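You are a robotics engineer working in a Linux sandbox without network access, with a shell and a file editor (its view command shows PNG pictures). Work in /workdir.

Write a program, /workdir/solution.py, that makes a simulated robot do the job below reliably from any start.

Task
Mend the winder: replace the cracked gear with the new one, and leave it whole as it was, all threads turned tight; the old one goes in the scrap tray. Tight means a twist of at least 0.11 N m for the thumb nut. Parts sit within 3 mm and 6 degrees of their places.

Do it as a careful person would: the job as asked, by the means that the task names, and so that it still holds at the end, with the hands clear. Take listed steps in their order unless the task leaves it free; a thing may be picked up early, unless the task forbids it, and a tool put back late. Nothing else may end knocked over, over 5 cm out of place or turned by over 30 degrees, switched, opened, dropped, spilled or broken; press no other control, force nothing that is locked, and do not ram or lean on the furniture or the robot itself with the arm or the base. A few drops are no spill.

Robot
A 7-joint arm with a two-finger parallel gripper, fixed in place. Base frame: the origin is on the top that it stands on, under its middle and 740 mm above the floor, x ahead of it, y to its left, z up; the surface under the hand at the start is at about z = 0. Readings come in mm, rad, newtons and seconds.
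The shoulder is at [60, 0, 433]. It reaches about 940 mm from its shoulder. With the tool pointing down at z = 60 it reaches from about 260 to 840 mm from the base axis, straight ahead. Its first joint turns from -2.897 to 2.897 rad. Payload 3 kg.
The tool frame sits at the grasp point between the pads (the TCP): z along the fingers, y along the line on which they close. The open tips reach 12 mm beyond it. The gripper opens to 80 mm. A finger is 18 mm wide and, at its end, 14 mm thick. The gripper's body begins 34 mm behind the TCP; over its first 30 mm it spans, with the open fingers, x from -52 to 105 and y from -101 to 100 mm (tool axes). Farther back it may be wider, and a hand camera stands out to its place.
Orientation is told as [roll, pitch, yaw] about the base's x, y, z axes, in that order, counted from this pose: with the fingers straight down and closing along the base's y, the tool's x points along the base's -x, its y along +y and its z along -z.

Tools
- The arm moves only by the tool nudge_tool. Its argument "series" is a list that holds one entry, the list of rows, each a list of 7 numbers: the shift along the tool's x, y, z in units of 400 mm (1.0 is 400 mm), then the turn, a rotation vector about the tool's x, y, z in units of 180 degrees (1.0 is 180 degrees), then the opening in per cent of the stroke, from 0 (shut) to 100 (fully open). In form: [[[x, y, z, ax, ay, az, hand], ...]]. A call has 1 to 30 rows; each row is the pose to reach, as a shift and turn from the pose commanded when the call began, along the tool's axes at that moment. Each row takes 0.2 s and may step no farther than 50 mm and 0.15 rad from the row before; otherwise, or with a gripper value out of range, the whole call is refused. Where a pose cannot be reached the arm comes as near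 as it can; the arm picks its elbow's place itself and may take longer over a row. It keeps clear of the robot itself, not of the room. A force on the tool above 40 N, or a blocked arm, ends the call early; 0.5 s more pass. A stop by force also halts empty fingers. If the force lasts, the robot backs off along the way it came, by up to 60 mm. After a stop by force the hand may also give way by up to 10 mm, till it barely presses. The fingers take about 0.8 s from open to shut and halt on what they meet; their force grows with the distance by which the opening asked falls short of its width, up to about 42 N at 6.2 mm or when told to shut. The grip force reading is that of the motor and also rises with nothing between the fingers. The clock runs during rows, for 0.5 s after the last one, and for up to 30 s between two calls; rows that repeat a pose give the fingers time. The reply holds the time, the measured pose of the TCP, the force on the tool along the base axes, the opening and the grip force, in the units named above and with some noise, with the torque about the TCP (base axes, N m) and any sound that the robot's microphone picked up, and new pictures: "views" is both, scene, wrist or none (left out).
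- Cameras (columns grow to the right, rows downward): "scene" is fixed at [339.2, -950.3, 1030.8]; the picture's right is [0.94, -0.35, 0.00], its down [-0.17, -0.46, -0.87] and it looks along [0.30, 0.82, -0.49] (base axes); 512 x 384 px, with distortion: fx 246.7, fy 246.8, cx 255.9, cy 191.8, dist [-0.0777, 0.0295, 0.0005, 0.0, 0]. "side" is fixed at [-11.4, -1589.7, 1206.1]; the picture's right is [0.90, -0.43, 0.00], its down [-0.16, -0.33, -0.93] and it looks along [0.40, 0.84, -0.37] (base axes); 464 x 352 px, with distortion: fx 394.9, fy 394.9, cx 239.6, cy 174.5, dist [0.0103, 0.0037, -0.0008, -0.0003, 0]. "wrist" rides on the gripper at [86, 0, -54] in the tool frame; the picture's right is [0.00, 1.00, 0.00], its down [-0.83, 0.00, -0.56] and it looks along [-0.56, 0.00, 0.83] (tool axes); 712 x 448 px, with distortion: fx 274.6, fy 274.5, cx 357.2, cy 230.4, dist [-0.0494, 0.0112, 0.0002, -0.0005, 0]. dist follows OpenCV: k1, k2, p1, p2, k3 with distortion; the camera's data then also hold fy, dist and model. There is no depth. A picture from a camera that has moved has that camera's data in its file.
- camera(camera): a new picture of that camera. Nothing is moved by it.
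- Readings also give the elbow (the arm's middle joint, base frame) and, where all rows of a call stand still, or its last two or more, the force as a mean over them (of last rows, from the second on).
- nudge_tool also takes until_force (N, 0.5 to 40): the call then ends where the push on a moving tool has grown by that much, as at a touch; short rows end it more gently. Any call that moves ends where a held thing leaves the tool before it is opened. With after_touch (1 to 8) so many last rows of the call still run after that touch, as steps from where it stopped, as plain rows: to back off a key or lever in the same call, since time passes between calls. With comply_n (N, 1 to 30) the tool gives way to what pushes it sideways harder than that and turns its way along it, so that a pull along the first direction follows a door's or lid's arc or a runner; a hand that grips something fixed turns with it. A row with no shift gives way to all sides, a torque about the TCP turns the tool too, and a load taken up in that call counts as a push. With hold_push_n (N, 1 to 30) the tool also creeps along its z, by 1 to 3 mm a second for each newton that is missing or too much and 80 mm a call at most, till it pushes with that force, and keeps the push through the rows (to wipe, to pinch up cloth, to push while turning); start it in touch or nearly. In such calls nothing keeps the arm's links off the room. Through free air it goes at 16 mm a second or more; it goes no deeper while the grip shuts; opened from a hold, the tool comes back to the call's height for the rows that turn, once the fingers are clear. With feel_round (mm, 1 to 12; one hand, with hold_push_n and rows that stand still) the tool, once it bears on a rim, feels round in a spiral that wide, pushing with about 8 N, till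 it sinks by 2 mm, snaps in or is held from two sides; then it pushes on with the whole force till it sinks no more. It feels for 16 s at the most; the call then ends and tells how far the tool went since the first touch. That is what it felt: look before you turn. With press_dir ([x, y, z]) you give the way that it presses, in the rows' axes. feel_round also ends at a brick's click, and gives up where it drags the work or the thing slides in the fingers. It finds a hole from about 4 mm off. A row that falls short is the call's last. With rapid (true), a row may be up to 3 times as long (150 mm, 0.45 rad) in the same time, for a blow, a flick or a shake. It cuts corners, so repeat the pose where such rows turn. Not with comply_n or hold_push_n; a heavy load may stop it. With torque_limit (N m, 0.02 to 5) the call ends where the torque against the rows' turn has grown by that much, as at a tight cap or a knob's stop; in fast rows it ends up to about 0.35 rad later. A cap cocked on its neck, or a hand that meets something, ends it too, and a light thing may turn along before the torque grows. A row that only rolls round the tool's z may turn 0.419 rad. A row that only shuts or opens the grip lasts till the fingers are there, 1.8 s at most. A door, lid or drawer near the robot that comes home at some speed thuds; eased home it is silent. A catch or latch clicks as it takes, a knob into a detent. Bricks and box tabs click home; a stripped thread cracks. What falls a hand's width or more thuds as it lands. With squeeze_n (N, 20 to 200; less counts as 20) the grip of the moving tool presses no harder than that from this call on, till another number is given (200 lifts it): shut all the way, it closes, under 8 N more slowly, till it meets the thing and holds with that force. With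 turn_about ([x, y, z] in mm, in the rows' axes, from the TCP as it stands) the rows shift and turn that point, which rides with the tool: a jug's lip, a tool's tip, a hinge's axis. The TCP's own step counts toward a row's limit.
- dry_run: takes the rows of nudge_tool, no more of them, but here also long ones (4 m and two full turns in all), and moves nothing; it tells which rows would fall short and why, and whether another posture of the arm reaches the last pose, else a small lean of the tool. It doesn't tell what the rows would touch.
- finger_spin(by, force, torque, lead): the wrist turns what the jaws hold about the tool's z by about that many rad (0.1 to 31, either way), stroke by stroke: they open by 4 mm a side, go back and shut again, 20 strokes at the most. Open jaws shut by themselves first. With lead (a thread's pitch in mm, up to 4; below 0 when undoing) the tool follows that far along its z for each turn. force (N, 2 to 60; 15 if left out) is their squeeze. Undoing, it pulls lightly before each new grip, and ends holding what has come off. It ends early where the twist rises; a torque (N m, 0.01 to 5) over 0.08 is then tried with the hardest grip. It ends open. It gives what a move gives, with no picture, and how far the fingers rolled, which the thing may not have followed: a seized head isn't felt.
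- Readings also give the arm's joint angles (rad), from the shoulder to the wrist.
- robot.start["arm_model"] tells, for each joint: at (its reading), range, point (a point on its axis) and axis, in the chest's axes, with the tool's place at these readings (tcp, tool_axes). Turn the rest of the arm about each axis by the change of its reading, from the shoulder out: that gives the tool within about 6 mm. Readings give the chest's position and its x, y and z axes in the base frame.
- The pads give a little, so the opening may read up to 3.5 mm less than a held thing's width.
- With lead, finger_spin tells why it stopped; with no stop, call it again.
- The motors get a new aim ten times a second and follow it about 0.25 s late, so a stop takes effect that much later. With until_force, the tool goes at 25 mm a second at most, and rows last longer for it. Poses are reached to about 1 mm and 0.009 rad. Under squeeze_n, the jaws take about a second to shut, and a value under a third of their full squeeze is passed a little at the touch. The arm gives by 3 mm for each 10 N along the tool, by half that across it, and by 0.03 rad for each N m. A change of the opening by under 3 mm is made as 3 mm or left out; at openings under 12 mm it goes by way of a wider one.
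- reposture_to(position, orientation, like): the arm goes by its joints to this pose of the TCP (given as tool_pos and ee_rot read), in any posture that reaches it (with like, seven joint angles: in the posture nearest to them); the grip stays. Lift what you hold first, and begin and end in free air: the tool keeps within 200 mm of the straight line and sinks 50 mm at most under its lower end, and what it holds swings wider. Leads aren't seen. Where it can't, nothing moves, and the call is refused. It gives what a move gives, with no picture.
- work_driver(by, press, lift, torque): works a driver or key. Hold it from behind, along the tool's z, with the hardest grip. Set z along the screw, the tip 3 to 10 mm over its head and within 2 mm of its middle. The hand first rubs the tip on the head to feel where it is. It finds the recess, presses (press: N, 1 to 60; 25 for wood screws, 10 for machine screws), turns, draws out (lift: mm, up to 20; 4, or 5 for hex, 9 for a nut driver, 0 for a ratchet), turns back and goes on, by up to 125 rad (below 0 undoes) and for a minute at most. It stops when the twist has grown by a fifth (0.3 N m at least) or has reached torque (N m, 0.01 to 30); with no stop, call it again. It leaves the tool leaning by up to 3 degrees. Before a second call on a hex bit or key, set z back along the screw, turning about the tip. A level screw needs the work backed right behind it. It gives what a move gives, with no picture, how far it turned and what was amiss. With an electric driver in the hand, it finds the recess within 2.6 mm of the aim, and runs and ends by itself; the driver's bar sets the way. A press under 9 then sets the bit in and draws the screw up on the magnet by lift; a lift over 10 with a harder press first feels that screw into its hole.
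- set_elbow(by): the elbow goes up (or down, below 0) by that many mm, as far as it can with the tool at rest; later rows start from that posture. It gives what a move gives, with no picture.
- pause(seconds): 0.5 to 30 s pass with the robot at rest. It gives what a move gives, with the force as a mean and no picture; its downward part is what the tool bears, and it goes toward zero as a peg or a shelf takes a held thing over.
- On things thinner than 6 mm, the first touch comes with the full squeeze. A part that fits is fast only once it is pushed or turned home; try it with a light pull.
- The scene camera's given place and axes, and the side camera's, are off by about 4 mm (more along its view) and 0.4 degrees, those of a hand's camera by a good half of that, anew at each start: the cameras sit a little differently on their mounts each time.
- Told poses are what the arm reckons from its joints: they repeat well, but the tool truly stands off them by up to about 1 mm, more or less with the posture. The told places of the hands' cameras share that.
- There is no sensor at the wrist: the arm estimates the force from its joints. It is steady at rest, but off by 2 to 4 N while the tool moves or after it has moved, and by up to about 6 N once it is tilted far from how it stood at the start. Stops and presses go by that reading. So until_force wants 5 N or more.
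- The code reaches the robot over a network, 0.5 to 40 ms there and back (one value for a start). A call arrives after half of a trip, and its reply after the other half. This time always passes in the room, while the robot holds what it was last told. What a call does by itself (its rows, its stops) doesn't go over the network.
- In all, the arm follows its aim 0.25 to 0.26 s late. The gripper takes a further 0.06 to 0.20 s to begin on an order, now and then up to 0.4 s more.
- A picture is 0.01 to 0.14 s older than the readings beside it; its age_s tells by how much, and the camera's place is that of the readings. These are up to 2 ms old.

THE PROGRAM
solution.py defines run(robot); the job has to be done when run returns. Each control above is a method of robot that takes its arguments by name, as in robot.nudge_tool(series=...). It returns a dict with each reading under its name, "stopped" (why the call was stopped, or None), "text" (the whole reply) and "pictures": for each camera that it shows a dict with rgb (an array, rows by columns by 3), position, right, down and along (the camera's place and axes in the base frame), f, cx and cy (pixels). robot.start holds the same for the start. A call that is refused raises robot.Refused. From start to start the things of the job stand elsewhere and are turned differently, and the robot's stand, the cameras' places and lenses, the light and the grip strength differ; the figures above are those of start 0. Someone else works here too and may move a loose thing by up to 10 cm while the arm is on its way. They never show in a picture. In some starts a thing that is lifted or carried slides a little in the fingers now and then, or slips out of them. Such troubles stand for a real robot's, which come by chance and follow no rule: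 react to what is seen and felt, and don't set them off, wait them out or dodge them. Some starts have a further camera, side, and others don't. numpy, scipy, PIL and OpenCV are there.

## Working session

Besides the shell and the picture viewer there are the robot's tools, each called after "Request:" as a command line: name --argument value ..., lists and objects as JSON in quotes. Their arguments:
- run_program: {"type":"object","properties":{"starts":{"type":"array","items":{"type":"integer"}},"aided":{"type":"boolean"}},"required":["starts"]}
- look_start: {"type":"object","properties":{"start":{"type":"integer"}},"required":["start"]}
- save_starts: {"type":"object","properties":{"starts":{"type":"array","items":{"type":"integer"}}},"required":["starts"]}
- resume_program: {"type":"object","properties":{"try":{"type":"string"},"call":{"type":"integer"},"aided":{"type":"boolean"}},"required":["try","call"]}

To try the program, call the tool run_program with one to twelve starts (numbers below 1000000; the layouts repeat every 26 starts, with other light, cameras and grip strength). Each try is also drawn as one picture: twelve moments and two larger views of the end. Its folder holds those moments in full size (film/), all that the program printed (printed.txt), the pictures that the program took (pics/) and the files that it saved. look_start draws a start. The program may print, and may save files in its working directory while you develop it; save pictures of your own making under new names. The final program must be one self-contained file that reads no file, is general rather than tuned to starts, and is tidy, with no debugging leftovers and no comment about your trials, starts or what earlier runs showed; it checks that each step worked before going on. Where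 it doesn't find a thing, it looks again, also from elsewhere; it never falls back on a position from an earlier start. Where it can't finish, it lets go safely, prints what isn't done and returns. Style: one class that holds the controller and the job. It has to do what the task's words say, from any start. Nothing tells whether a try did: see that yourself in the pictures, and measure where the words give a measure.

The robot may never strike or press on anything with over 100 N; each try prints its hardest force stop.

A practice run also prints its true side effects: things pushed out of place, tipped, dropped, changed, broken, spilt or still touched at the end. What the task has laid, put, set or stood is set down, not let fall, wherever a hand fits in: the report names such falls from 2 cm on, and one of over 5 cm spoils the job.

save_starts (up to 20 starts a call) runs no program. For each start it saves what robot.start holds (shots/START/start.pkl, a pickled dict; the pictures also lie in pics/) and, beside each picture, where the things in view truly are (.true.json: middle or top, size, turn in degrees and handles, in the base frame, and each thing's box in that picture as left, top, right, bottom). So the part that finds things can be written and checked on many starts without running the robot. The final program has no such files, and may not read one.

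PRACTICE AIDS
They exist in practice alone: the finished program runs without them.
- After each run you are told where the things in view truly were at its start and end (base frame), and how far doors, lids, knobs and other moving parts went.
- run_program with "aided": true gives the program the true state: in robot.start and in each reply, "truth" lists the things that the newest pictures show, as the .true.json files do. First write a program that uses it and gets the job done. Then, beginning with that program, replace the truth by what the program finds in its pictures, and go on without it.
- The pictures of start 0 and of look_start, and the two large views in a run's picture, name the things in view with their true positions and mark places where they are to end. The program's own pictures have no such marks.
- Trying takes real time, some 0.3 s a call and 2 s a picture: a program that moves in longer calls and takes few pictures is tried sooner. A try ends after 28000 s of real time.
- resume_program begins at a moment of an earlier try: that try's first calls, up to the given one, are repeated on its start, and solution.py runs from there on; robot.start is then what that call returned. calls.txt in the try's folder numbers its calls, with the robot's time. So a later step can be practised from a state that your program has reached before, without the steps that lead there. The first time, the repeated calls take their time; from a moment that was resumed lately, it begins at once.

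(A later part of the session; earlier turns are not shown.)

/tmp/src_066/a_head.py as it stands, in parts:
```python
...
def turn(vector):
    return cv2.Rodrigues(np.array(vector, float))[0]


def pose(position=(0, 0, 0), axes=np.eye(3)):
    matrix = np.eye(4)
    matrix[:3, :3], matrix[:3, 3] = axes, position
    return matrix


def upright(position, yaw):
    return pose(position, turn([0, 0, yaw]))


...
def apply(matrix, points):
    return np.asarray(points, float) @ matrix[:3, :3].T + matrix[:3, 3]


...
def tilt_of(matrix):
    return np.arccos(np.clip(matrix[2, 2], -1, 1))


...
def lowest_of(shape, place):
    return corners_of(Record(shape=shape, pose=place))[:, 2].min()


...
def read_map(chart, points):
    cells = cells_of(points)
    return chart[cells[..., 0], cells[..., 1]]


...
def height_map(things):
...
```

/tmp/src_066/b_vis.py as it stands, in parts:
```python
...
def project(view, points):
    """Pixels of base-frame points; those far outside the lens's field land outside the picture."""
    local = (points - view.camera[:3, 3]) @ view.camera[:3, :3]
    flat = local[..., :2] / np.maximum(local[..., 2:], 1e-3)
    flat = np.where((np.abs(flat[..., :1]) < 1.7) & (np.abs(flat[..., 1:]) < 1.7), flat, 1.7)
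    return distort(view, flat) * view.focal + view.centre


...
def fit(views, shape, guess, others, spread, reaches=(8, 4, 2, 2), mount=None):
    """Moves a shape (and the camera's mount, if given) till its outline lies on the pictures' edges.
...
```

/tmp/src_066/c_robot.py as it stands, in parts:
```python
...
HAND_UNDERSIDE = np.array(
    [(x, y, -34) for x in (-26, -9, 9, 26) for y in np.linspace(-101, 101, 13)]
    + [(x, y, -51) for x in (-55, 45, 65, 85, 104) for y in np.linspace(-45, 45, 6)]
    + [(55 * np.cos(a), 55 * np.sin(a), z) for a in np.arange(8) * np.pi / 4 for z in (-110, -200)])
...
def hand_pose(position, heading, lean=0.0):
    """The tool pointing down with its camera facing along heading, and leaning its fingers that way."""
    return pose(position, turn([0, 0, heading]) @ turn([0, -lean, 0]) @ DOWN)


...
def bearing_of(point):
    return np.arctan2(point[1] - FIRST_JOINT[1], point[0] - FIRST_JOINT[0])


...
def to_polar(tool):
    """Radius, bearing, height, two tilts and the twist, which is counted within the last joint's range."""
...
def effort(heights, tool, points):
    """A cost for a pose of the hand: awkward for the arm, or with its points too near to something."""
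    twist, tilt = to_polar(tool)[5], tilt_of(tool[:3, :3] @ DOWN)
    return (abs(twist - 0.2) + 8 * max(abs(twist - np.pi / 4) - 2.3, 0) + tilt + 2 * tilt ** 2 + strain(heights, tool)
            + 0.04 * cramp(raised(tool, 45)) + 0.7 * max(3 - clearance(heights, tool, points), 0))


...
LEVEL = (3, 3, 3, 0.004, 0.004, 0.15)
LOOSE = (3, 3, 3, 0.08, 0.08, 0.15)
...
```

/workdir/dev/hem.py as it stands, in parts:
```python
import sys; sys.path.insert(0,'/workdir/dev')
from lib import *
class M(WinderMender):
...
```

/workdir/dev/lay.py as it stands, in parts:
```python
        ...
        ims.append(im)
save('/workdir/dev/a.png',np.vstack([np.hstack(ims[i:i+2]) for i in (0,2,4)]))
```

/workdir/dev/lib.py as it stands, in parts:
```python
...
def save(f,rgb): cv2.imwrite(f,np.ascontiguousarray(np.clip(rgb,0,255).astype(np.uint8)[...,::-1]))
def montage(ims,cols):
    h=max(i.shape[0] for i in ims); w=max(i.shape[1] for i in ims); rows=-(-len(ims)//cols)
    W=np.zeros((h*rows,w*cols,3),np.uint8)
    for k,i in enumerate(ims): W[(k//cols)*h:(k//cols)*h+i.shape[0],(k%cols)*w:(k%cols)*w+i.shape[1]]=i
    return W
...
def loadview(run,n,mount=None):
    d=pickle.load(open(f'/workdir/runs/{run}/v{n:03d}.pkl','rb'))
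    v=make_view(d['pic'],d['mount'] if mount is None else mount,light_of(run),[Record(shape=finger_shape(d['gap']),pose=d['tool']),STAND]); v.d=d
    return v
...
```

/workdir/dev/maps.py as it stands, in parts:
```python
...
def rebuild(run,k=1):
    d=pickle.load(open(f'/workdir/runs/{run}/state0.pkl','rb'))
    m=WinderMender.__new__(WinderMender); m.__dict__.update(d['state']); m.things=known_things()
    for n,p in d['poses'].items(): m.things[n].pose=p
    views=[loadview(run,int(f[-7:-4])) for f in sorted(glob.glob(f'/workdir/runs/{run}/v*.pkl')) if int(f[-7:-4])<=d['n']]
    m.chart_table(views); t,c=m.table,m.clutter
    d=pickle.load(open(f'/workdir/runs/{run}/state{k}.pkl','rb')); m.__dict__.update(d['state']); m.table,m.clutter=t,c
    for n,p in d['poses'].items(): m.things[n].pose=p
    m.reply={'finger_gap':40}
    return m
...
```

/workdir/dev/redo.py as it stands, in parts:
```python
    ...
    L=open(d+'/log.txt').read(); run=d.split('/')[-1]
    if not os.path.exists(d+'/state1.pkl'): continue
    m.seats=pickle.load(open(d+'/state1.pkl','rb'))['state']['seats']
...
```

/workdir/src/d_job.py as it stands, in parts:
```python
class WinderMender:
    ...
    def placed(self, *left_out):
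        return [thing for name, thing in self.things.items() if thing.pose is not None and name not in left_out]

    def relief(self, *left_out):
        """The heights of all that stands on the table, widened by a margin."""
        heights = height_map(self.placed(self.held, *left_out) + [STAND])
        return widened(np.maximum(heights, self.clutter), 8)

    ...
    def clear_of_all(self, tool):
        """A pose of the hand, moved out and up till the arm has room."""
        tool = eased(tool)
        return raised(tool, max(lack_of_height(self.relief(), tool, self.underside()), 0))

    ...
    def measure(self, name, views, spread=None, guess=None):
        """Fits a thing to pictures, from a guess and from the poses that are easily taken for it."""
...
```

```bash
cd /workdir && ls runs/068_start476/v1[5-9]*.pkl runs/068_start476/v2[0-4]*.pkl | xargs -n1 basename | tr '\n' ' '; cat > dev/t.py <<'EOF'
import sys; sys.path.insert(0,'/workdir/dev')
from lib import *
import glob
run='068_start476'; ims=[]
for f in sorted(glob.glob(f'/workdir/runs/{run}/v*.pkl')):
    n=int(f[-7:-4])
    if 158<=n<=250:
        v=loadview(run,n); c=project(v,np.array([[358.,-17,9]]))[0]; h=55
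        c=np.clip(c,h,np.array([712,448])-h).astype(int)
        im=cv2.resize(np.clip(v.rgb[c[1]-h:c[1]+h,c[0]-h:c[0]+h],0,255).astype(np.uint8),(260,260),interpolation=cv2.INTER_CUBIC).copy()
        cv2.putText(im,str(n),(5,20),0,.7,(255,255,255),2); ims.append(im)
save('/workdir/dev/a.png',montage(ims,6))
EOF
python dev/t.py
```

```text
v152.pkl v155.pkl v158.pkl v161.pkl v164.pkl v167.pkl v172.pkl v176.pkl v179.pkl v182.pkl v185.pkl v188.pkl v191.pkl v196.pkl v203.pkl v218.pkl v222.pkl v225.pkl v228.pkl v231.pkl v234.pkl v237.pkl v242.pkl 
```

View /workdir/dev/a.png

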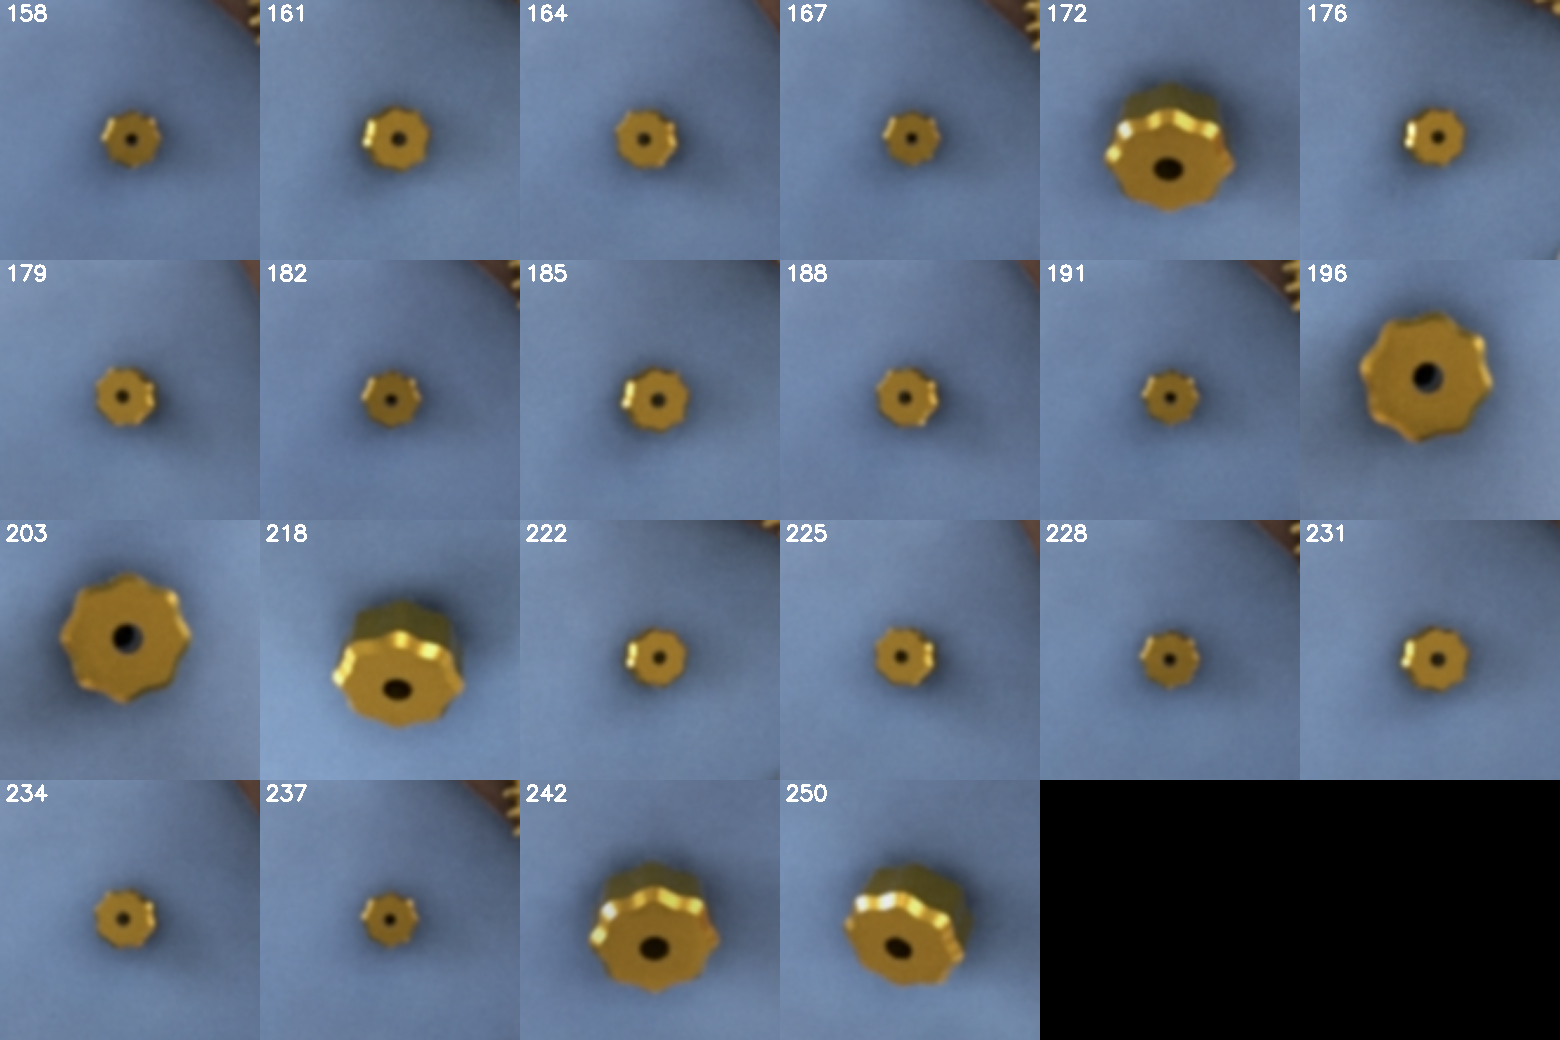

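```bash
cd /workdir && cat src/b_vis.py
```

```text
# Pictures

def tint(rgb):
    """Colour in a form that shade and exposure change little."""
    logs = np.log(np.asarray(rgb, np.float32) + 10)
    return logs - 0.7 * logs.mean(-1, keepdims=True)


TINTS = tint(list(COLOURS.values()))


def table_colour(rgb, usual=None):
    """The colour of the table top in a picture: that of its bluest bright parts, or of those that are as usual."""
    pixels = cv2.blur(rgb, (3, 3))[::4, ::4].reshape(-1, 3)
    red, green, blue = np.log(pixels + 10.0).T
    blueness = np.where((np.abs(green - (red + blue) / 2) < 0.08) & (green > 4.2) & (blue - red < 0.7), blue - red, -1)
    if usual is None:
        return np.median(pixels[blueness > np.percentile(blueness, 98) - 0.15], 0)
    table = np.abs(blueness - np.log((usual[2] + 10) / (usual[0] + 10)) - 0.04) < 0.17
    return np.median(pixels[table], 0) if table.mean() > 0.03 else usual


def make_view(picture, mount, light, hand):
    """A picture with its camera, and with exposure and colour cast set by the table top.

    mount: the camera's offset from its told pose; light: the table's usual colour; hand: what hides part of the view.
    """
    u, _, vt = np.linalg.svd(np.column_stack([picture[k] for k in ('right', 'down', 'along')]))
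    told = pose(picture['position'], u @ vt)
    rgb = picture['rgb'] * (COLOURS['table'] / table_colour(picture['rgb'], light))
    burnt = np.clip((picture['rgb'].min(2, keepdims=True) - 215.0) / 30, 0, 1)
    rgb += burnt * (np.maximum(rgb.max(2, keepdims=True), COLOURS['white']) - rgb)
    rgb = cv2.GaussianBlur(rgb.astype(np.float32), (0, 0), 0.6)
    return Record(told=told, camera=told @ mount, rgb=rgb, tint=tint(rgb), hand=hand,
                  focal=np.array([picture['f'], picture.get('fy', picture['f'])]),
                  centre=np.array([picture['cx'], picture['cy']]),
                  dist=np.array(picture.get('dist', np.zeros(5)), float))


def distort(view, flat):
    k1, k2, p1, p2, k3 = view.dist
    x, y = flat[..., 0], flat[..., 1]
    r2 = x * x + y * y
    gain = 1 + r2 * (k1 + r2 * (k2 + r2 * k3))
    return np.stack([x * gain + 2 * p1 * x * y + p2 * (r2 + 2 * x * x),
                     y * gain + 2 * p2 * x * y + p1 * (r2 + 2 * y * y)], -1)


def project(view, points):
    """Pixels of base-frame points; those far outside the lens's field land outside the picture."""
    local = (points - view.camera[:3, 3]) @ view.camera[:3, :3]
    flat = local[..., :2] / np.maximum(local[..., 2:], 1e-3)
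    flat = np.where((np.abs(flat[..., :1]) < 1.7) & (np.abs(flat[..., 1:]) < 1.7), flat, 1.7)
    return distort(view, flat) * view.focal + view.centre


def rays(view, pixels):
    seen = (pixels - view.centre) / view.focal
    flat = seen.copy()
    for _ in range(6):
        flat += seen - distort(view, flat)
    ways = np.column_stack([flat, np.ones(len(flat))]) @ view.camera[:3, :3].T
    return ways / np.linalg.norm(ways, axis=1, keepdims=True)


def in_picture(view, pixels, margin=0):
    return ((pixels >= margin) & (pixels <= np.array(view.rgb.shape[1::-1]) - 1 - margin)).all(-1)


def sample(image, pixels, outside=None):
    pixels = pixels.astype(np.float32)
    border = cv2.BORDER_REPLICATE if outside is None else cv2.BORDER_CONSTANT
    return cv2.remap(image, pixels[..., 0], pixels[..., 1], cv2.INTER_LINEAR, None, border, outside or 0)


def trace(origin, ways, things):
    """What rays from one point meet first: its stuff, the index of its thing (or -1) and its distance."""
    stuff, owner = np.full(len(ways), STUFF['table']), np.full(len(ways), -1)
    depth = np.full(len(ways), np.inf)
    for index, thing in enumerate(things):
        eye = apply(np.linalg.inv(thing.pose), origin)
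        local = ways @ thing.pose[:3, :3]
        for body in thing.shape:
            offset = body.middle - eye
            near = np.nonzero((local @ offset) ** 2 > offset @ offset - body.radius ** 2)[0]
            if not len(near):
                continue
            slope = local[near] @ body.planes[:, :3].T + 1e-12
            crossing = -(body.planes[:, :3] @ eye + body.planes[:, 3]) / slope
            enter = np.where(slope < 0, crossing, 0).max(1)
            first = (enter > 0) & (enter < np.where(slope > 0, crossing, np.inf).min(1)) & (enter < depth[near])
            near = near[first]
            stuff[near], owner[near], depth[near] = STUFF[body.stuff], index, enter[first]
    return stuff, owner, depth


def cast(view, pixels, things):
    return trace(view.camera[:3, 3], rays(view, pixels), things + view.hand)


def hidden(view, things):
    """A mask of the picture's pixels that show these things or the hand."""
    height, width = view.rgb.shape[:2]
    pixels = np.mgrid[2:width:4, 2:height:4].T.astype(float)
    met = (cast(view, pixels.reshape(-1, 2), things)[1] >= 0).reshape(pixels.shape[:2]).astype(np.uint8)
    mask = cv2.resize(cv2.dilate(met, np.ones((3, 3))), (width, height), interpolation=cv2.INTER_NEAREST) > 0
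    mask[int(view.centre[1] + 0.5 * view.focal[1]):] = True
    return mask


def mismatch(tints, stuff):
    """How far colours are from a stuff's, squared, in units of what light and gloss do to it."""
    miss = tints - TINTS[stuff]
    shade = miss.mean(-1)
    colourful = np.linalg.norm(TINTS[stuff] - TINTS[stuff].mean())
    return ((miss - shade[..., None]) ** 2).sum(-1) / (0.05 + 0.2 * colourful) ** 2 + (shade / 0.11) ** 2


def likeness(view, stuff):
    """For each pixel, how well (0 to 1) it agrees with a stuff's colour rather than with a rival's."""
    rivals = [STUFF['tray'], STUFF['white']] if stuff == STUFF['table'] else [STUFF['table']]
    agreement = np.array([np.exp(-mismatch(view.tint, kind) / 2) for kind in [stuff] + rivals])
    return (agreement[0] / (agreement.sum(0) + 0.08)).astype(np.float32)


def from_above(thing, count, reach):
    """The spots that a square grid of upright rays meets, with their stuff and whether they are the thing's."""
    grid = np.mgrid[-count:count + 1, -count:count + 1].reshape(2, -1).T * reach / count
    ways = np.column_stack([grid, np.full(len(grid), -1e4)])
    ways /= np.linalg.norm(ways, axis=1, keepdims=True)
    stuff, owner, depth = trace(np.array([0, 0, 1e4]), ways, [thing])
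    return ways * np.where(owner < 0, -1e4 / ways[:, 2], depth)[:, None] + [0, 0, 1e4], stuff, owner == 0


def top_view(shape):
    """Marks for a standing shape: spots spread over it as seen from above, and over the table round it, by stuff."""
    thing = Record(shape=shape, pose=np.eye(4))
    extent = np.linalg.norm(corners_of(thing)[:, :2], axis=1).max()
    points, stuff, own = from_above(thing, 40, extent * 40 / 24)
    away = cv2.distanceTransform((~own).reshape(81, 81).astype(np.uint8), cv2.DIST_L2, 3).ravel() * extent / 24
    wanted = own | (np.abs(away - 6 - 0.09 * extent) < 2 + 0.02 * extent)
    marks = {}
    for kind in set(stuff):
        spots = points[wanted & (stuff == kind)]
        if len(spots) > 0.06 * own.sum() or kind == STUFF['table']:
            marks[kind] = spots[np.random.default_rng(0).permutation(len(spots))[:40]]
    return marks


def sweep(view, marks, middle, radius, yaws):
    """The standing poses near middle in which the picture has the colours that a thing's marks ask for."""
    extent = np.linalg.norm(np.concatenate(list(marks.values()))[:, :2], axis=1).max()
    cell = max(min(extent / 14, 6), radius / 110)
    pad, half = int(extent / cell) + 2, int(radius / cell)
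    grid = np.mgrid[-half - pad:half + pad + 1, -half - pad:half + pad + 1].transpose(1, 2, 0) * cell + middle[:2]
    mask, layers, pixels = hidden(view, []), {}, {}
    for stuff, spots in marks.items():
        image = np.where(mask, np.float32(0.3), likeness(view, stuff))
        for level in set(np.round(spots[:, 2] / 6)):
            if level not in pixels:
                pixels[level] = project(view, np.dstack([grid, np.full(grid.shape[:2], 6 * level)]))
            layers[stuff, level] = sample(image, pixels[level], 0.3)
    size = 2 * half + 1
    scores = np.ones((len(yaws), size, size), np.float32)
    for score, yaw in zip(scores, yaws):
        for stuff, spots in marks.items():
            cells = np.round(spots @ turn([0, 0, yaw]).T / [cell, cell, 6]).astype(int)
            score *= (sum(layers[stuff, level][pad + i:pad + i + size, pad + j:pad + j + size]
                          for i, j, level in cells) / len(cells)) ** (1 / len(marks))
    peaks = []
    for _ in range(3):
        k, i, j = np.unravel_index(scores.argmax(), scores.shape)
        peaks.append(Record(score=scores[k, i, j], pose=upright([*grid[pad + i, pad + j], 0], yaws[k])))
        scores[:, np.linalg.norm(grid - grid[pad + i, pad + j], axis=2)[pad:-pad, pad:-pad] < 0.75 * extent] = 0
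    return [peak for peak in peaks if peak.score > 0.42]


def aspects(shape):
    """A shape as seen from many ways: for each, spots spread evenly over what shows, and the area per spot."""
    corners = corners_of(Record(shape=shape, pose=np.eye(4)))
    middle = (corners.min(0) + corners.max(0)) / 2
    extent = np.linalg.norm(corners - middle, axis=1).max()
    sides = []
    for k in range(150):
        axes = turn([0, np.arccos(1 - (k + 0.5) / 75), 0]) @ turn([0, 0, 2.4 * k])
        points, stuff, own = from_above(Record(shape=shape, pose=pose(-axes @ middle, axes)), 17, extent)
        chosen = np.nonzero(own)[0][np.linspace(0, own.sum() - 1, 90).astype(int)]
        sides.append((axes[2], points[chosen] @ axes, stuff[chosen], own.mean()))
    ways, spots, stuff, areas = map(np.array, zip(*sides))
    return Record(middle=middle, extent=extent, ways=ways, spots=spots, stuff=stuff, areas=areas)


def evidence(view, others, table):
    """For each stuff and every second pixel, how much better it explains the colour than the known things do."""
    height, width = view.rgb.shape[:2]
    pixels, eye = np.mgrid[0:width:2, 0:height:2].T.astype(float), view.camera[:3, 3]
    ways = rays(view, pixels.reshape(-1, 2))
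    known, _, depth = (part.reshape(pixels.shape[:2]) for part in trace(eye, ways, others))
    counted = read_map(table, eye + ways * eye[2] / np.maximum(-ways[:, 2:], 0.01)).reshape(known.shape)
    misfit = np.array([np.minimum(mismatch(view.tint[::2, ::2], stuff) / 7, 1) for stuff in STUFF.values()])
    gains = np.minimum(np.take_along_axis(misfit, known[None], 0), 0.7) - misfit
    gains = np.where(counted, gains, np.minimum(gains, 0)) * ~hidden(view, [])[::2, ::2]
    return np.pad(gains, ((0, 0), (1, 1), (1, 1))), np.pad(depth, 1)


def rummage(views, shape, others, table, middle, radius):
    """Poses of any tilt near middle in which a shape explains most of what the known things leave unexplained."""
    looks, heights, random = aspects(shape), height_map(others), np.random.default_rng(0)
    clues = [evidence(view, others, table) for view in views]

    def score(centres, axes, strictness):
        total = 0
        for view, (gains, depth) in zip(views, clues):
            toward = ((view.camera[:3, 3] - centres)[:, None] @ axes)[:, 0]
            nearness = np.exp(50 * (toward @ looks.ways.T / np.linalg.norm(toward, axis=1, keepdims=True) - 1))
            side = nearness.argmax(1)
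            points = looks.spots[side] @ axes.transpose(0, 2, 1) + centres[:, None]
            distance = np.linalg.norm(points - view.camera[:3, 3], axis=2)
            cells = np.clip(project(view, points) / 2 + 1.5, 0, np.array(depth.shape[::-1]) - 1).astype(int)
            gain = gains[looks.stuff[side], cells[..., 1], cells[..., 0]]
            gain *= distance < depth[cells[..., 1], cells[..., 0]] + 2
            gain[points[..., 2] < read_map(heights, points) - 2] = -0.7
            gain[gain < 0] *= strictness
            total += gain.mean(1) * (nearness @ looks.areas) / nearness.sum(1)
        return total

    low, high = [*(middle[:2] - radius), 5], [*(middle[:2] + radius), 65 + looks.extent / 2]
    centres, axes = random.uniform(low, high, (20000, 3)), Rotation.random(20000, random).as_matrix()
    best = np.argsort(-score(centres, axes, 0.2))[:80]
    centres, axes = centres[best], axes[best]
    for scale in np.geomspace(1, 0.08, 40):
        steps = random.normal(0, scale, (80, 16, 6)) * random.integers(0, 2, (80, 16, 2)).repeat(3, 2)
        steps[:, 0] = 0
        centres = np.clip(centres[:, None] + steps[..., :3] * (4 + looks.extent / 6), low, high).reshape(-1, 3)
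        axes = Rotation.from_rotvec(0.7 * steps[..., 3:].reshape(-1, 3)).as_matrix() @ axes.repeat(16, 0)
        scores = score(centres, axes, 1.2 - scale).reshape(80, 16)
        best = scores.argmax(1) + 16 * np.arange(80)
        centres, axes = centres[best], axes[best]
    found = []
    for k in np.argsort(-scores.max(1)):
        if all(np.linalg.norm(centres[k] - centres[j]) > 8 or axes[k, :, 2] @ axes[j, :, 2] < 0.96 for j in found):
            found.append(k)
    return [pose(centres[k], axes[k]) @ pose(-looks.middle) for k in found[:10]]


def outline(view, things, index, spacing=3.0):
    """Points on the visible borders between one thing's stuffs and what lies beside them."""
    thing = things[index]
    eye = np.append(apply(np.linalg.inv(thing.pose), view.camera[:3, 3]), 1)
    ends, middles, stuff = [], [], []
    for body in thing.shape:
        front = body.sides @ eye > 0
        rim = body.ends[front[:, 0] != front[:, 1]]
        ends.append(body.points[rim])
        middles += [body.middle] * len(rim)
        stuff += [STUFF[body.stuff]] * len(rim)
    ends = np.concatenate(ends)
    spans = np.linalg.norm(ends[:, 1] - ends[:, 0], axis=1) * view.focal[0]
    spans /= np.linalg.norm(ends.mean(1) - eye[:3], axis=1) * spacing
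    counts = np.ceil(spans).astype(int)
    edge = np.repeat(np.arange(len(ends)), counts)
    share = (np.arange(len(edge)) - (np.cumsum(counts) - counts)[edge] + 0.5) / counts[edge]
    way = ends[edge, 1] - ends[edge, 0]
    points = ends[edge, 0] + way * share[:, None]
    pixels = project(view, apply(thing.pose, points))
    tangent = (project(view, apply(thing.pose, points + 0.01 * way)) - pixels) * 100 / counts[edge, None]
    length = np.linalg.norm(tangent, axis=1) + 1e-9
    normals = tangent[:, ::-1] * [1, -1] / length[:, None]
    inward = project(view, apply(thing.pose, 0.95 * points + 0.05 * np.array(middles)[edge])) - pixels
    normals *= -np.sign((inward * normals).sum(1))[:, None]
    keep = np.nonzero(in_picture(view, pixels, 4) & (length > 0.4))[0]
    beside = np.concatenate([pixels[keep] + k * normals[keep] for k in (-1.0, 1.5)])
    (inner, outer), (owner, neighbour), _ = (x.reshape(2, -1) for x in cast(view, beside, things))
    seen = (owner == index) & (inner == np.array(stuff)[edge][keep]) & (outer != inner) & (neighbour < len(things))
    keep = keep[seen]
    return Record(points=points[keep], normals=normals[keep], weights=np.minimum(length[keep] / spacing, 1),
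                  inner=inner[seen], outer=outer[seen])


def find_edges(view, pixels, border, reach):
    """How far along each normal an edge lies, and how plain it is (0 to 1).

    The expected change of colour counts most; in glare or shade any other change has to do.
    """
    steps = np.arange(-reach - 3, reach + 3.1, 0.5)
    track = pixels[:, None] + steps[None, :, None] * border.normals[:, None]
    tints, colours = sample(view.tint, track), sample(view.rgb, track)
    expected = TINTS[border.outer] - TINTS[border.inner]
    size = np.linalg.norm(expected, axis=1, keepdims=True)
    change = tints[:, 8:-4] - tints[:, 4:-8]
    along, strength = (change * (expected / size)[:, None]).sum(2), np.linalg.norm(change, axis=2)
    across = np.sqrt(np.maximum(strength ** 2 - along ** 2, 0))
    score = np.maximum((along - 0.5 * across) / size, 0.3 * strength / (strength + 0.08))
    best = np.argmax(score * (1 - 0.3 * (steps[6:-6] / reach) ** 2), 1)
    rows = np.arange(len(best))
    window = colours[rows[:, None], best[:, None] + np.arange(1, 12)]
    contrast = window[:, 8] - window[:, 2]
    slope = np.maximum((np.diff(window, axis=1) * contrast[:, None]).sum(2), 0) ** 2
    slope *= np.hanning(14)[2:-2] ** 0.5
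    shift = slope @ np.arange(-2.25, 2.3, 0.5) / (slope.sum(1) + 1e-9)
    return steps[best + 6] + shift, np.clip((score[rows, best] - 0.09) / 0.12, 0, 1)


def fit(views, shape, guess, others, spread, reaches=(8, 4, 2, 2), mount=None):
    """Moves a shape (and the camera's mount, if given) till its outline lies on the pictures' edges.

    spread is the freedom round the guessed pose: three shifts and three turns, in base axes.
    Returns the pose, the length and the share of the outline that was found there, and the mount.
    """
    thing = Record(shape=shape, pose=guess)
    spreads = np.concatenate([spread, [1e-6] * 6 if mount is None else [2.5] * 3 + [0.006] * 3])
    total = np.zeros(12)
    for reach in reaches:
        terms = []
        for view in views:
            border = outline(view, [thing] + others, 0)
            if len(border.points):
                pixels = project(view, apply(thing.pose, border.points))
                offset, plain = find_edges(view, pixels, border, reach)
                terms.append((view, border, pixels + offset[:, None] * border.normals, plain))
        for tolerance in np.array([1.0, 0.7, 0.5, 0.5]) * (reach + 1):
            normal, pull = np.diag(spreads ** -2.0), -total / spreads ** 2
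            found, sought = 0, 8
            for view, border, edges, plain in terms:
                points = apply(thing.pose, border.points)
                pixels = project(view, points)
                slopes = np.column_stack([((project(view, points + 0.1 * axis) - pixels) * border.normals).sum(1) * 10
                                          for axis in np.eye(3)])
                miss = ((edges - pixels) * border.normals).sum(1)
                eye, axes = view.camera[:3, 3], view.camera[:3, :3]
                rows = np.hstack([slopes, np.cross(points - thing.pose[:3, 3], slopes),
                                  -slopes @ axes, -np.cross(points - eye, slopes) @ axes])
                weights = border.weights * plain * np.maximum(1 - (miss / tolerance) ** 2, 0) ** 2
                normal += rows.T @ (rows * weights[:, None])
                pull += rows.T @ (miss * weights)
                found += (border.weights * plain)[np.abs(miss) < 1].sum()
                sought += border.weights.sum()
            step = np.linalg.solve(normal, pull)
            total += step
            thing.pose = pose(thing.pose[:3, 3] + step[:3], turn(step[3:6]) @ thing.pose[:3, :3])
            if mount is not None:
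                mount = mount @ pose(step[6:9], turn(step[9:]))
                for view in views:
                    view.camera = view.told @ mount
    return Record(pose=thing.pose, found=found, match=found / sought, mount=mount)


def best_of(results):
    return max(results, key=lambda result: result.match, default=Record(match=0, pose=None))
```

```bash
cd /workdir && cat dev/nuts.py; sed -n '/DROP nut/,/grasp nut/p' runs/068_start476/log.txt | cut -c1-150
```

```text
import sys,glob,re; sys.path.insert(0,'/workdir/dev')
from lib import *
from multiprocessing import Pool
class M(WinderMender):
    def __init__(s,v):
        s.things=known_things(); s.held=None; s.seats={}
        for n,p in v.d['poses'].items():
            if n in s.things: s.things[n].pose=p
cases=[]
for d in sorted(glob.glob('/workdir/runs/0*')):
    if not os.path.exists(d+'/log.txt'): continue
    L=open(d+'/log.txt').read()
    ns=sorted(int(f[-7:-4]) for f in glob.glob(d+'/v???.pkl'))
    for m in re.finditer(r'examine nut v(\d+) True.*',L):
        n=int(m.group(1))
        if n in ns:
            k=ns.index(n); tri=ns[k-2:k+1]
            try: z=pickle.load(open(f'{d}/v{n:03d}.pkl','rb'))['tool'][2,3]
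            except Exception: continue
            if z<175 : cases.append((os.path.basename(d),tri,m.group(0)))
def work(c):
    run,ns,line=c
    views=[loadview(run,n) for n in ns]; m=M(views[0]); nut=m.things['nut']
    centred=pose([0,0,-9],turn([0,0,np.pi/8])); middle=apply(nut.pose,[0,0,9])
    rests = [(0, 0), (np.pi, 0), *product((0.93, np.pi / 2), np.arange(12) * np.pi / 6)]
    rs=[m.measure('nut', views, LOOSE, upright(middle, yaw) @ pose(axes=turn([tilt, 0, 0])) @ centred) for tilt,yaw in rests]
    return dict(run=run,ns=ns,line=line,rs=[(r.pose,r.match,r.found) for r in rs])
if __name__=='__main__':
    cv2.setNumThreads(1)
    print(len(cases),os.cpu_count())
    with Pool(4) as p: out=p.map(work,cases)
    pickle.dump(out,open('/workdir/dev/nuts.pkl','wb'))
    for o in out: print(o['run'],o['ns'],re.sub(r'\[.*?\] \d+ ','',o['line'][22:],1)[:120])
[141 t245] DROP nut (364.1,-15.0,97.0 y-117.5 t0.5) row 12 d 134
[142 t246]   travel [384.77  -0.37  50.46  -0.01  -0.01   0.37] q [ 0.4   0.55 -0.7   2.68 -1.6  -0.34  0.7 ]
[142 t246] TROUBLE the nut slipped out of the fingers
   [145] nudge_tool {}  tool_pos: [358.5, -25.0, 251.8] | force: [0.1, 0.5, 0.0] | out of reach, approached as far as the arm can: row 6 (row 6: joint
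[148 t260]   travel [450.    -0.08 314.    -0.     0.     0.  ] q [-0.15 -0.11  0.07  2.53  0.01  0.72 -0.01]
[151 t264]   travel [337.1   -0.4  224.     0.     0.51   0.  ] q [-0.31  0.06 -0.09  2.57  0.01  1.02 -0.01]
[154 t268]   travel [337.1    0.24 224.     0.     0.51   0.  ] q [ 0.02  0.07  0.22  2.57 -0.01  1.01  0.01]
[157 t271]   travel [320.92  -0.08 237.34   0.     0.53   0.  ] q [-0.14  0.    0.06  2.61 -0.    1.06  0.  ]
[160 t281]   travel [329.72  -0.29 195.05   0.     0.52   0.  ] q [-0.24  0.13 -0.04  2.59  0.    0.94  0.  ]
[163 t284]   travel [329.72   0.17 218.57   0.     0.52   0.  ] q [-0.01  0.07  0.17  2.58 -0.02  1.01  0.01]
[166 t287]   travel [321.7   -0.06 251.28   0.     0.53   0.  ] q [-0.12 -0.03  0.06  2.6  -0.    1.1   0.01]
[167 t287]   examine nut v167 True best 0.77 [359.9  -24.79  83.08] 130 (353.0,-17.1,7.7 y99.1 t50.5)  cpu 14.6
[168 t287]   grasp nut [303.44  -0.06  24.03  -0.04  -0.02  -0.04] hold (2.4,5.8,18.0 y-112.5 t51.6)
```

```bash
cd /workdir && cat > dev/t.py <<'EOF'
import sys; sys.path.insert(0,'/workdir/dev')
from hem import *
run='068_start476'
m=M(run+'/state1.pkl'); m.held=None; m.reply=dict(finger_gap=41)
V={n:loadview(run,n) for n in (161,164,167,172,196,218,242)}
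for n,p in V[161].d['poses'].items(): m.things[n].pose=p
nut=m.things['nut']; middle=apply(nut.pose,[0,0,9]); print(middle)
for swing in np.arange(-1.5,2.4,0.5):
    t=m.clear_of_all(hand_pose(middle+[0,0,50],bearing_of(middle)+swing)); print(round(swing,2),to_polar(t), round(effort(m.relief(),t,HAND_UNDERSIDE),1))
def judge(views):
    others, centred = m.placed('nut'), pose([0, 0, -9], turn([0, 0, np.pi / 8]))
    ground, rests = read_map(height_map(others), middle), []
    for tilt, yaw in ((0, 0), (np.pi, 0), *product((0.93, np.pi / 2), np.arange(12) * np.pi / 6)):
        guess = upright(middle, yaw) @ pose(axes=turn([tilt, 0, 0])) @ centred
        rest = m.measure('nut', views, LOOSE if 0 < tilt < np.pi else LEVEL, guess).pose
        results = [fit([view], nut.shape, rest, others, (1, 1, 1, 0.002, 0.002, 0.05), (4, 2, 2)) for view in views]
        gap = min(abs(lowest_of(nut.shape, rest) - ground), 3)
        rests.append((round(sum(result.match ** 3 * result.found for result in results) * (1 - 0.07 * gap),1), round(np.degrees(tilt_of(rest))),round(gap,1),[(round(r.match,2),round(r.found)) for r in results]))
    for r in rests[:2]+sorted(rests[2:],reverse=True)[:2]: print('  ',str(r).replace('np.float64','').replace('np.float32',''))
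for ns in ((161,164,167),(161,164,167,172),(172,),(161,164,167,218),(172,196,218)):
    print(ns); judge([V[n] for n in ns])
EOF
python dev/t.py
```

```text
[361.19 -17.69  13.95]
-1.5 [301.7   -0.06 261.69  -0.     0.    -1.5 ] 1.7
-1.0 [301.7   -0.06 209.57  -0.     0.    -1.  ] 1.4
-0.5 [301.7   -0.06 105.72  -0.     0.    -0.5 ] 0.7
0.0 [301.7   -0.06  63.95  -0.     0.     0.  ] 0.2
0.5 [301.7   -0.06  63.95  -0.     0.     0.5 ] 0.3
1.0 [301.7   -0.06  63.95  -0.     0.     1.  ] 0.8
1.5 [301.7   -0.06 255.66  -0.     0.     1.5 ] 1.3
2.0 [301.7   -0.06 235.63  -0.     0.     2.  ] 1.8
(161, 164, 167)
   ((29.5), 0, (0.1), [((0.63), 29), ((0.72), 31), ((0.74), 27)])
   ((22.7), 180, (1.9), [((0.6), 28), ((0.68), 29), ((0.75), 27)])
   ((36.9), 51, (0.2), [((0.67), 37), ((0.73), 39), ((0.69), 34)])
   ((36.0), 57, (0.9), [((0.65), 38), ((0.72), 40), ((0.73), 35)])
(161, 164, 167, 172)
   ((56.7), 0, (0.6), [((0.6), 28), ((0.75), 33), ((0.74), 27), ((0.78), 61)])
   ((39.3), 180, 3, [((0.6), 28), ((0.69), 31), ((0.75), 27), ((0.7), 65)])
   ((49.4), 11, (0.1), [((0.68), 32), ((0.59), 27), ((0.68), 27), ((0.74), 64)])
   ((42.6), 57, (2.9), [((0.71), 40), ((0.68), 34), ((0.71), 35), ((0.67), 53)])
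(172,)
   ((31.2), 0, (0.6), [((0.8), 63)])
   ((18.3), 180, (1.8), [((0.69), 64)])
   ((24.2), 84, (0.5), [((0.72), 66)])
   ((17.1), 78, (2.8), [((0.71), 61)])
(161, 164, 167, 218)
   ((68.4), 0, (0.5), [((0.63), 29), ((0.7), 30), ((0.74), 27), ((0.84), 72)])
   ((45.1), 180, (2.9), [((0.6), 28), ((0.66), 29), ((0.75), 27), ((0.77), 69)])
   ((45.7), 58, 3, [((0.66), 37), ((0.75), 39), ((0.74), 36), ((0.65), 59)])
   ((45.0), 57, 3, [((0.64), 36), ((0.74), 40), ((0.74), 37), ((0.66), 59)])
(172, 196, 218)
   ((113.5), 0, (0.5), [((0.8), 62), ((0.89), 64), ((0.83), 71)])
   ((86.8), 180, (1.9), [((0.69), 64), ((0.89), 64), ((0.78), 71)])
   ((31.9), 100, 3, [((0.65), 50), ((0.5), 38), ((0.69), 67)])
   ((28.9), 82, 3, [((0.62), 56), ((0.42), 46), ((0.69), 60)])
```

```bash
cd /workdir && sed -n '/DROP crank/,/DROP bobbin/p' runs/068_start478/log.txt | grep -v "seek\|travel" | cut -c1-170 | head -20; sed -n '/DROP crank/,/DROP bobbin/p' runs/068_start473/log.txt | grep -v "seek\|travel" | cut -c1-170 | head -32
```

```text
[139 t224] DROP crank (514.8,-260.7,82.8 y-1.3 t0.2) row 0 d 0
[140 t225] TROUBLE the crank slipped out of the fingers
[154 t241]   examine crank v154 False best 0.00 [ 514.75 -264.13   97.21] 130 (514.7,-264.1,97.2 y-1.3 t0.2)  cpu 6.0
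[163 t256]   examine crank v163 False best 0.00 [ 514.75 -264.13   97.21] 260 (514.7,-264.1,97.2 y-1.3 t0.2)  cpu 5.5
[205 t319]   examine crank v205 False best 0.19 [ 514.75 -264.13   97.21] 130 (514.7,-264.1,97.2 y-1.3 t0.2)  cpu 6.3
[214 t333]   examine crank v214 False best 0.00 [ 514.75 -264.13   97.21] 260 (514.7,-264.1,97.2 y-1.3 t0.2)  cpu 5.6
[255 t401]   examine crank v255 False best 0.22 [ 514.75 -264.13   97.21] 130 (514.7,-264.1,97.2 y-1.3 t0.2)  cpu 5.8
[264 t415]   examine crank v264 False best 0.00 [ 514.75 -264.13   97.21] 260 (514.7,-264.1,97.2 y-1.3 t0.2)  cpu 5.8
[297 t465]   examine crank v297 True best 0.90 [ 489.21 -199.36   -0.03] 80 (514.7,-260.3,60.7 y0.9 t16.5)  cpu 8.5
[298 t465]   grasp crank [572.09  -0.48  83.71   0.04   0.29   0.22] hold (45.3,-0.0,35.0 y-15.0 t0.0)
[302 t478]   measure crank v302 0.86 (514.9,-260.7,59.5 y0.9 t15.6) moved [ 0.17 -0.39 -1.15] 
[304 t483]   measure crank v304 0.92 (514.8,-260.3,60.6 y1.1 t17.3) moved [-0.12  0.36  1.1 ] 
[306 t485]   measure crank v306 0.90 (514.8,-260.5,60.7 y-0.3 t17.1) moved [ 0.06 -0.2   0.05] 
[312 t494]   measure crank v312 0.94 (505.7,-405.1,32.0 y-22.3 t1.6) moved [ 0.44 -0.46 -0.4 ] 
   [314] nudge_tool {'until_force': 6} STOP tool_pos: [548.0, -421.9, 35.5] | force: [1.7, 1.1, 2.2] | stopped in row 11: the force on the tool changed by as much as was 
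[314 t499]   let go crank (506.5,-405.2,0.6 y-22.3 t0.5) [1.7, 1.1, 2.2] [-0.12, 0.1, 0.08] [-0.49, 0.986, -0.218, 1.689, 0.401, 0.503, -0.335]
[317 t503]   measure crank v317 0.74 (505.5,-404.4,-0.1 y-22.6 t0.1) moved [ 0.06 -0.08 -0.09] 
[317 t503] === step 3 done
   cpu 57.6 mount [ 0.1  -1.1   0.52]
[318 t503]   grasp bobbin [455.89  -0.61 116.    -0.     0.     0.35] hold (0.0,0.0,95.0 y-15.0 t0.0)
[131 t218] DROP crank (614.7,-221.2,80.8 y-4.8 t0.2) row 5 d 62
[132 t220] TROUBLE the crank slipped out of the fingers
[146 t237]   examine crank v146 False best 0.55 [ 611.54 -234.68   71.03] 130 (611.5,-234.7,71.0 y-4.8 t0.1)  cpu 6.9
[155 t252]   examine crank v155 True best 0.73 [ 611.54 -234.68   71.03] 260 (597.8,-294.9,17.0 y29.0 t89.5)  cpu 6.0
[156 t252]   grasp crank [661.54  -0.47  17.38   0.18   0.14   2.55] hold (43.0,8.5,28.9 y105.0 t77.3)
[161 t272]   measure crank v161 0.84 (597.0,-294.2,17.3 y29.6 t89.7) moved [-0.86  0.66  0.34] 
[163 t276]   measure crank v163 0.84 (597.6,-294.9,18.0 y28.5 t90.1) moved [ 0.67 -0.62  0.7 ] 
[166 t279]   measure crank v166 0.85 (596.4,-294.8,17.7 y29.1 t91.8) moved [-1.26  0.01 -0.31] 
[172 t289]   measure crank v172 0.92 (478.2,-282.3,47.4 y-115.4 t77.8) moved [-1.62  1.23 -3.66] 
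   [174] nudge_tool {'until_force': 6} STOP tool_pos: [435.9, -312.9, 25.2] | force: [-0.7, -1.8, 1.9] | stopped in row 9: the force on the tool changed by as much as was
[174 t293]   let go crank (480.1,-283.2,20.2 y-115.8 t79.4) [-0.7, -1.8, 1.9] [0.35, -0.01, 0.12] [-0.637, 0.764, 0.0, 2.264, 0.426, 0.101, -0.649]
[186 t307]   examine crank v186 True best 0.79 [ 479.67 -283.34   19.84] 130 (473.9,-279.4,19.7 y-110.2 t91.9)  cpu 5.9
[187 t307]   grasp crank [484.08  -0.7   18.64   0.02  -0.26   0.34] hold (43.0,8.5,28.9 y105.0 t77.3)
[191 t322]   measure crank v191 0.83 (474.8,-279.7,17.9 y-109.1 t91.9) moved [ 0.83 -0.3  -1.75] 
[193 t327]   measure crank v193 0.90 (475.1,-279.7,18.2 y-110.0 t91.7) moved [ 0.37 -0.01  0.25] 
[196 t330]   measure crank v196 0.87 (474.2,-279.3,18.2 y-110.1 t91.3) moved [-0.98  0.44 -0.02] 
[201 t336]   measure crank v201 0.92 (472.8,-289.1,35.9 y-177.4 t12.0) moved [-0.66  5.69 -1.79] 
   [203] nudge_tool {'until_force': 6} STOP tool_pos: [428.4, -297.2, 34.5] | force: [0.3, -1.6, -0.4] | stopped in row 8: the force on the tool changed by as much as was
[203 t340]   let go crank (473.1,-293.9,6.7 y-179.4 t15.3) [0.3, -1.6, -0.4] [0.08, 0.14, -0.14] [-0.843, 1.052, -0.01, 1.6, 0.445, 1.447, 0.215]
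[215 t355]   examine crank v215 True best 0.78 [ 472.99 -294.25    5.42] 130 (470.8,-293.4,0.0 y175.8 t0.0)  cpu 6.3
[216 t355]   grasp crank [466.76  -0.67  35.    -0.     0.    -0.97] hold (45.3,0.0,35.0 y90.0 t0.0)
[220 t367]   measure crank v220 0.86 (471.2,-294.3,-0.0 y175.9 t0.2) moved [ 0.38 -0.86 -0.04] 
[222 t371]   measure crank v222 0.88 (470.8,-294.5,0.2 y175.9 t0.3) moved [-0.38 -0.25  0.23] 
[224 t373]   measure crank v224 0.84 (470.4,-294.4,0.3 y176.0 t0.3) moved [-0.45  0.11  0.07] 
[229 t379]   measure crank v229 0.95 (460.2,-272.4,32.3 y-112.6 t0.3) moved [0.18 0.77 0.11] 
   [231] nudge_tool {'until_force': 6} STOP tool_pos: [442.3, -315.9, 35.3] | force: [0.0, -1.2, 0.1] | stopped in row 9: the force on the tool changed by as much as was 
[231 t384]   let go crank (459.0,-273.7,0.5 y-112.1 t0.2) [0.0, -1.2, 0.1] [0.04, -0.01, 0.06] [-0.78, 0.74, 0.051, 2.251, -0.239, 0.175, -0.12]
[234 t387]   measure crank v234 0.87 (458.6,-273.6,0.3 y-112.1 t0.0) moved [-1.05 -0.15  0.26] 
[234 t387] === step 3 done
   cpu 39.8 mount [ 0.01 -3.88 -2.29]
[235 t387]   grasp bobbin [499.59  -0.32 116.     0.     0.     0.06] hold (0.0,0.0,95.0 y-15.0 t0.0)
[239 t392]   measure bobbin v239 0.90 (533.4,-159.0,21.1 y0.0 t0.0) moved [-0.15  0.11  0.08] 
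```

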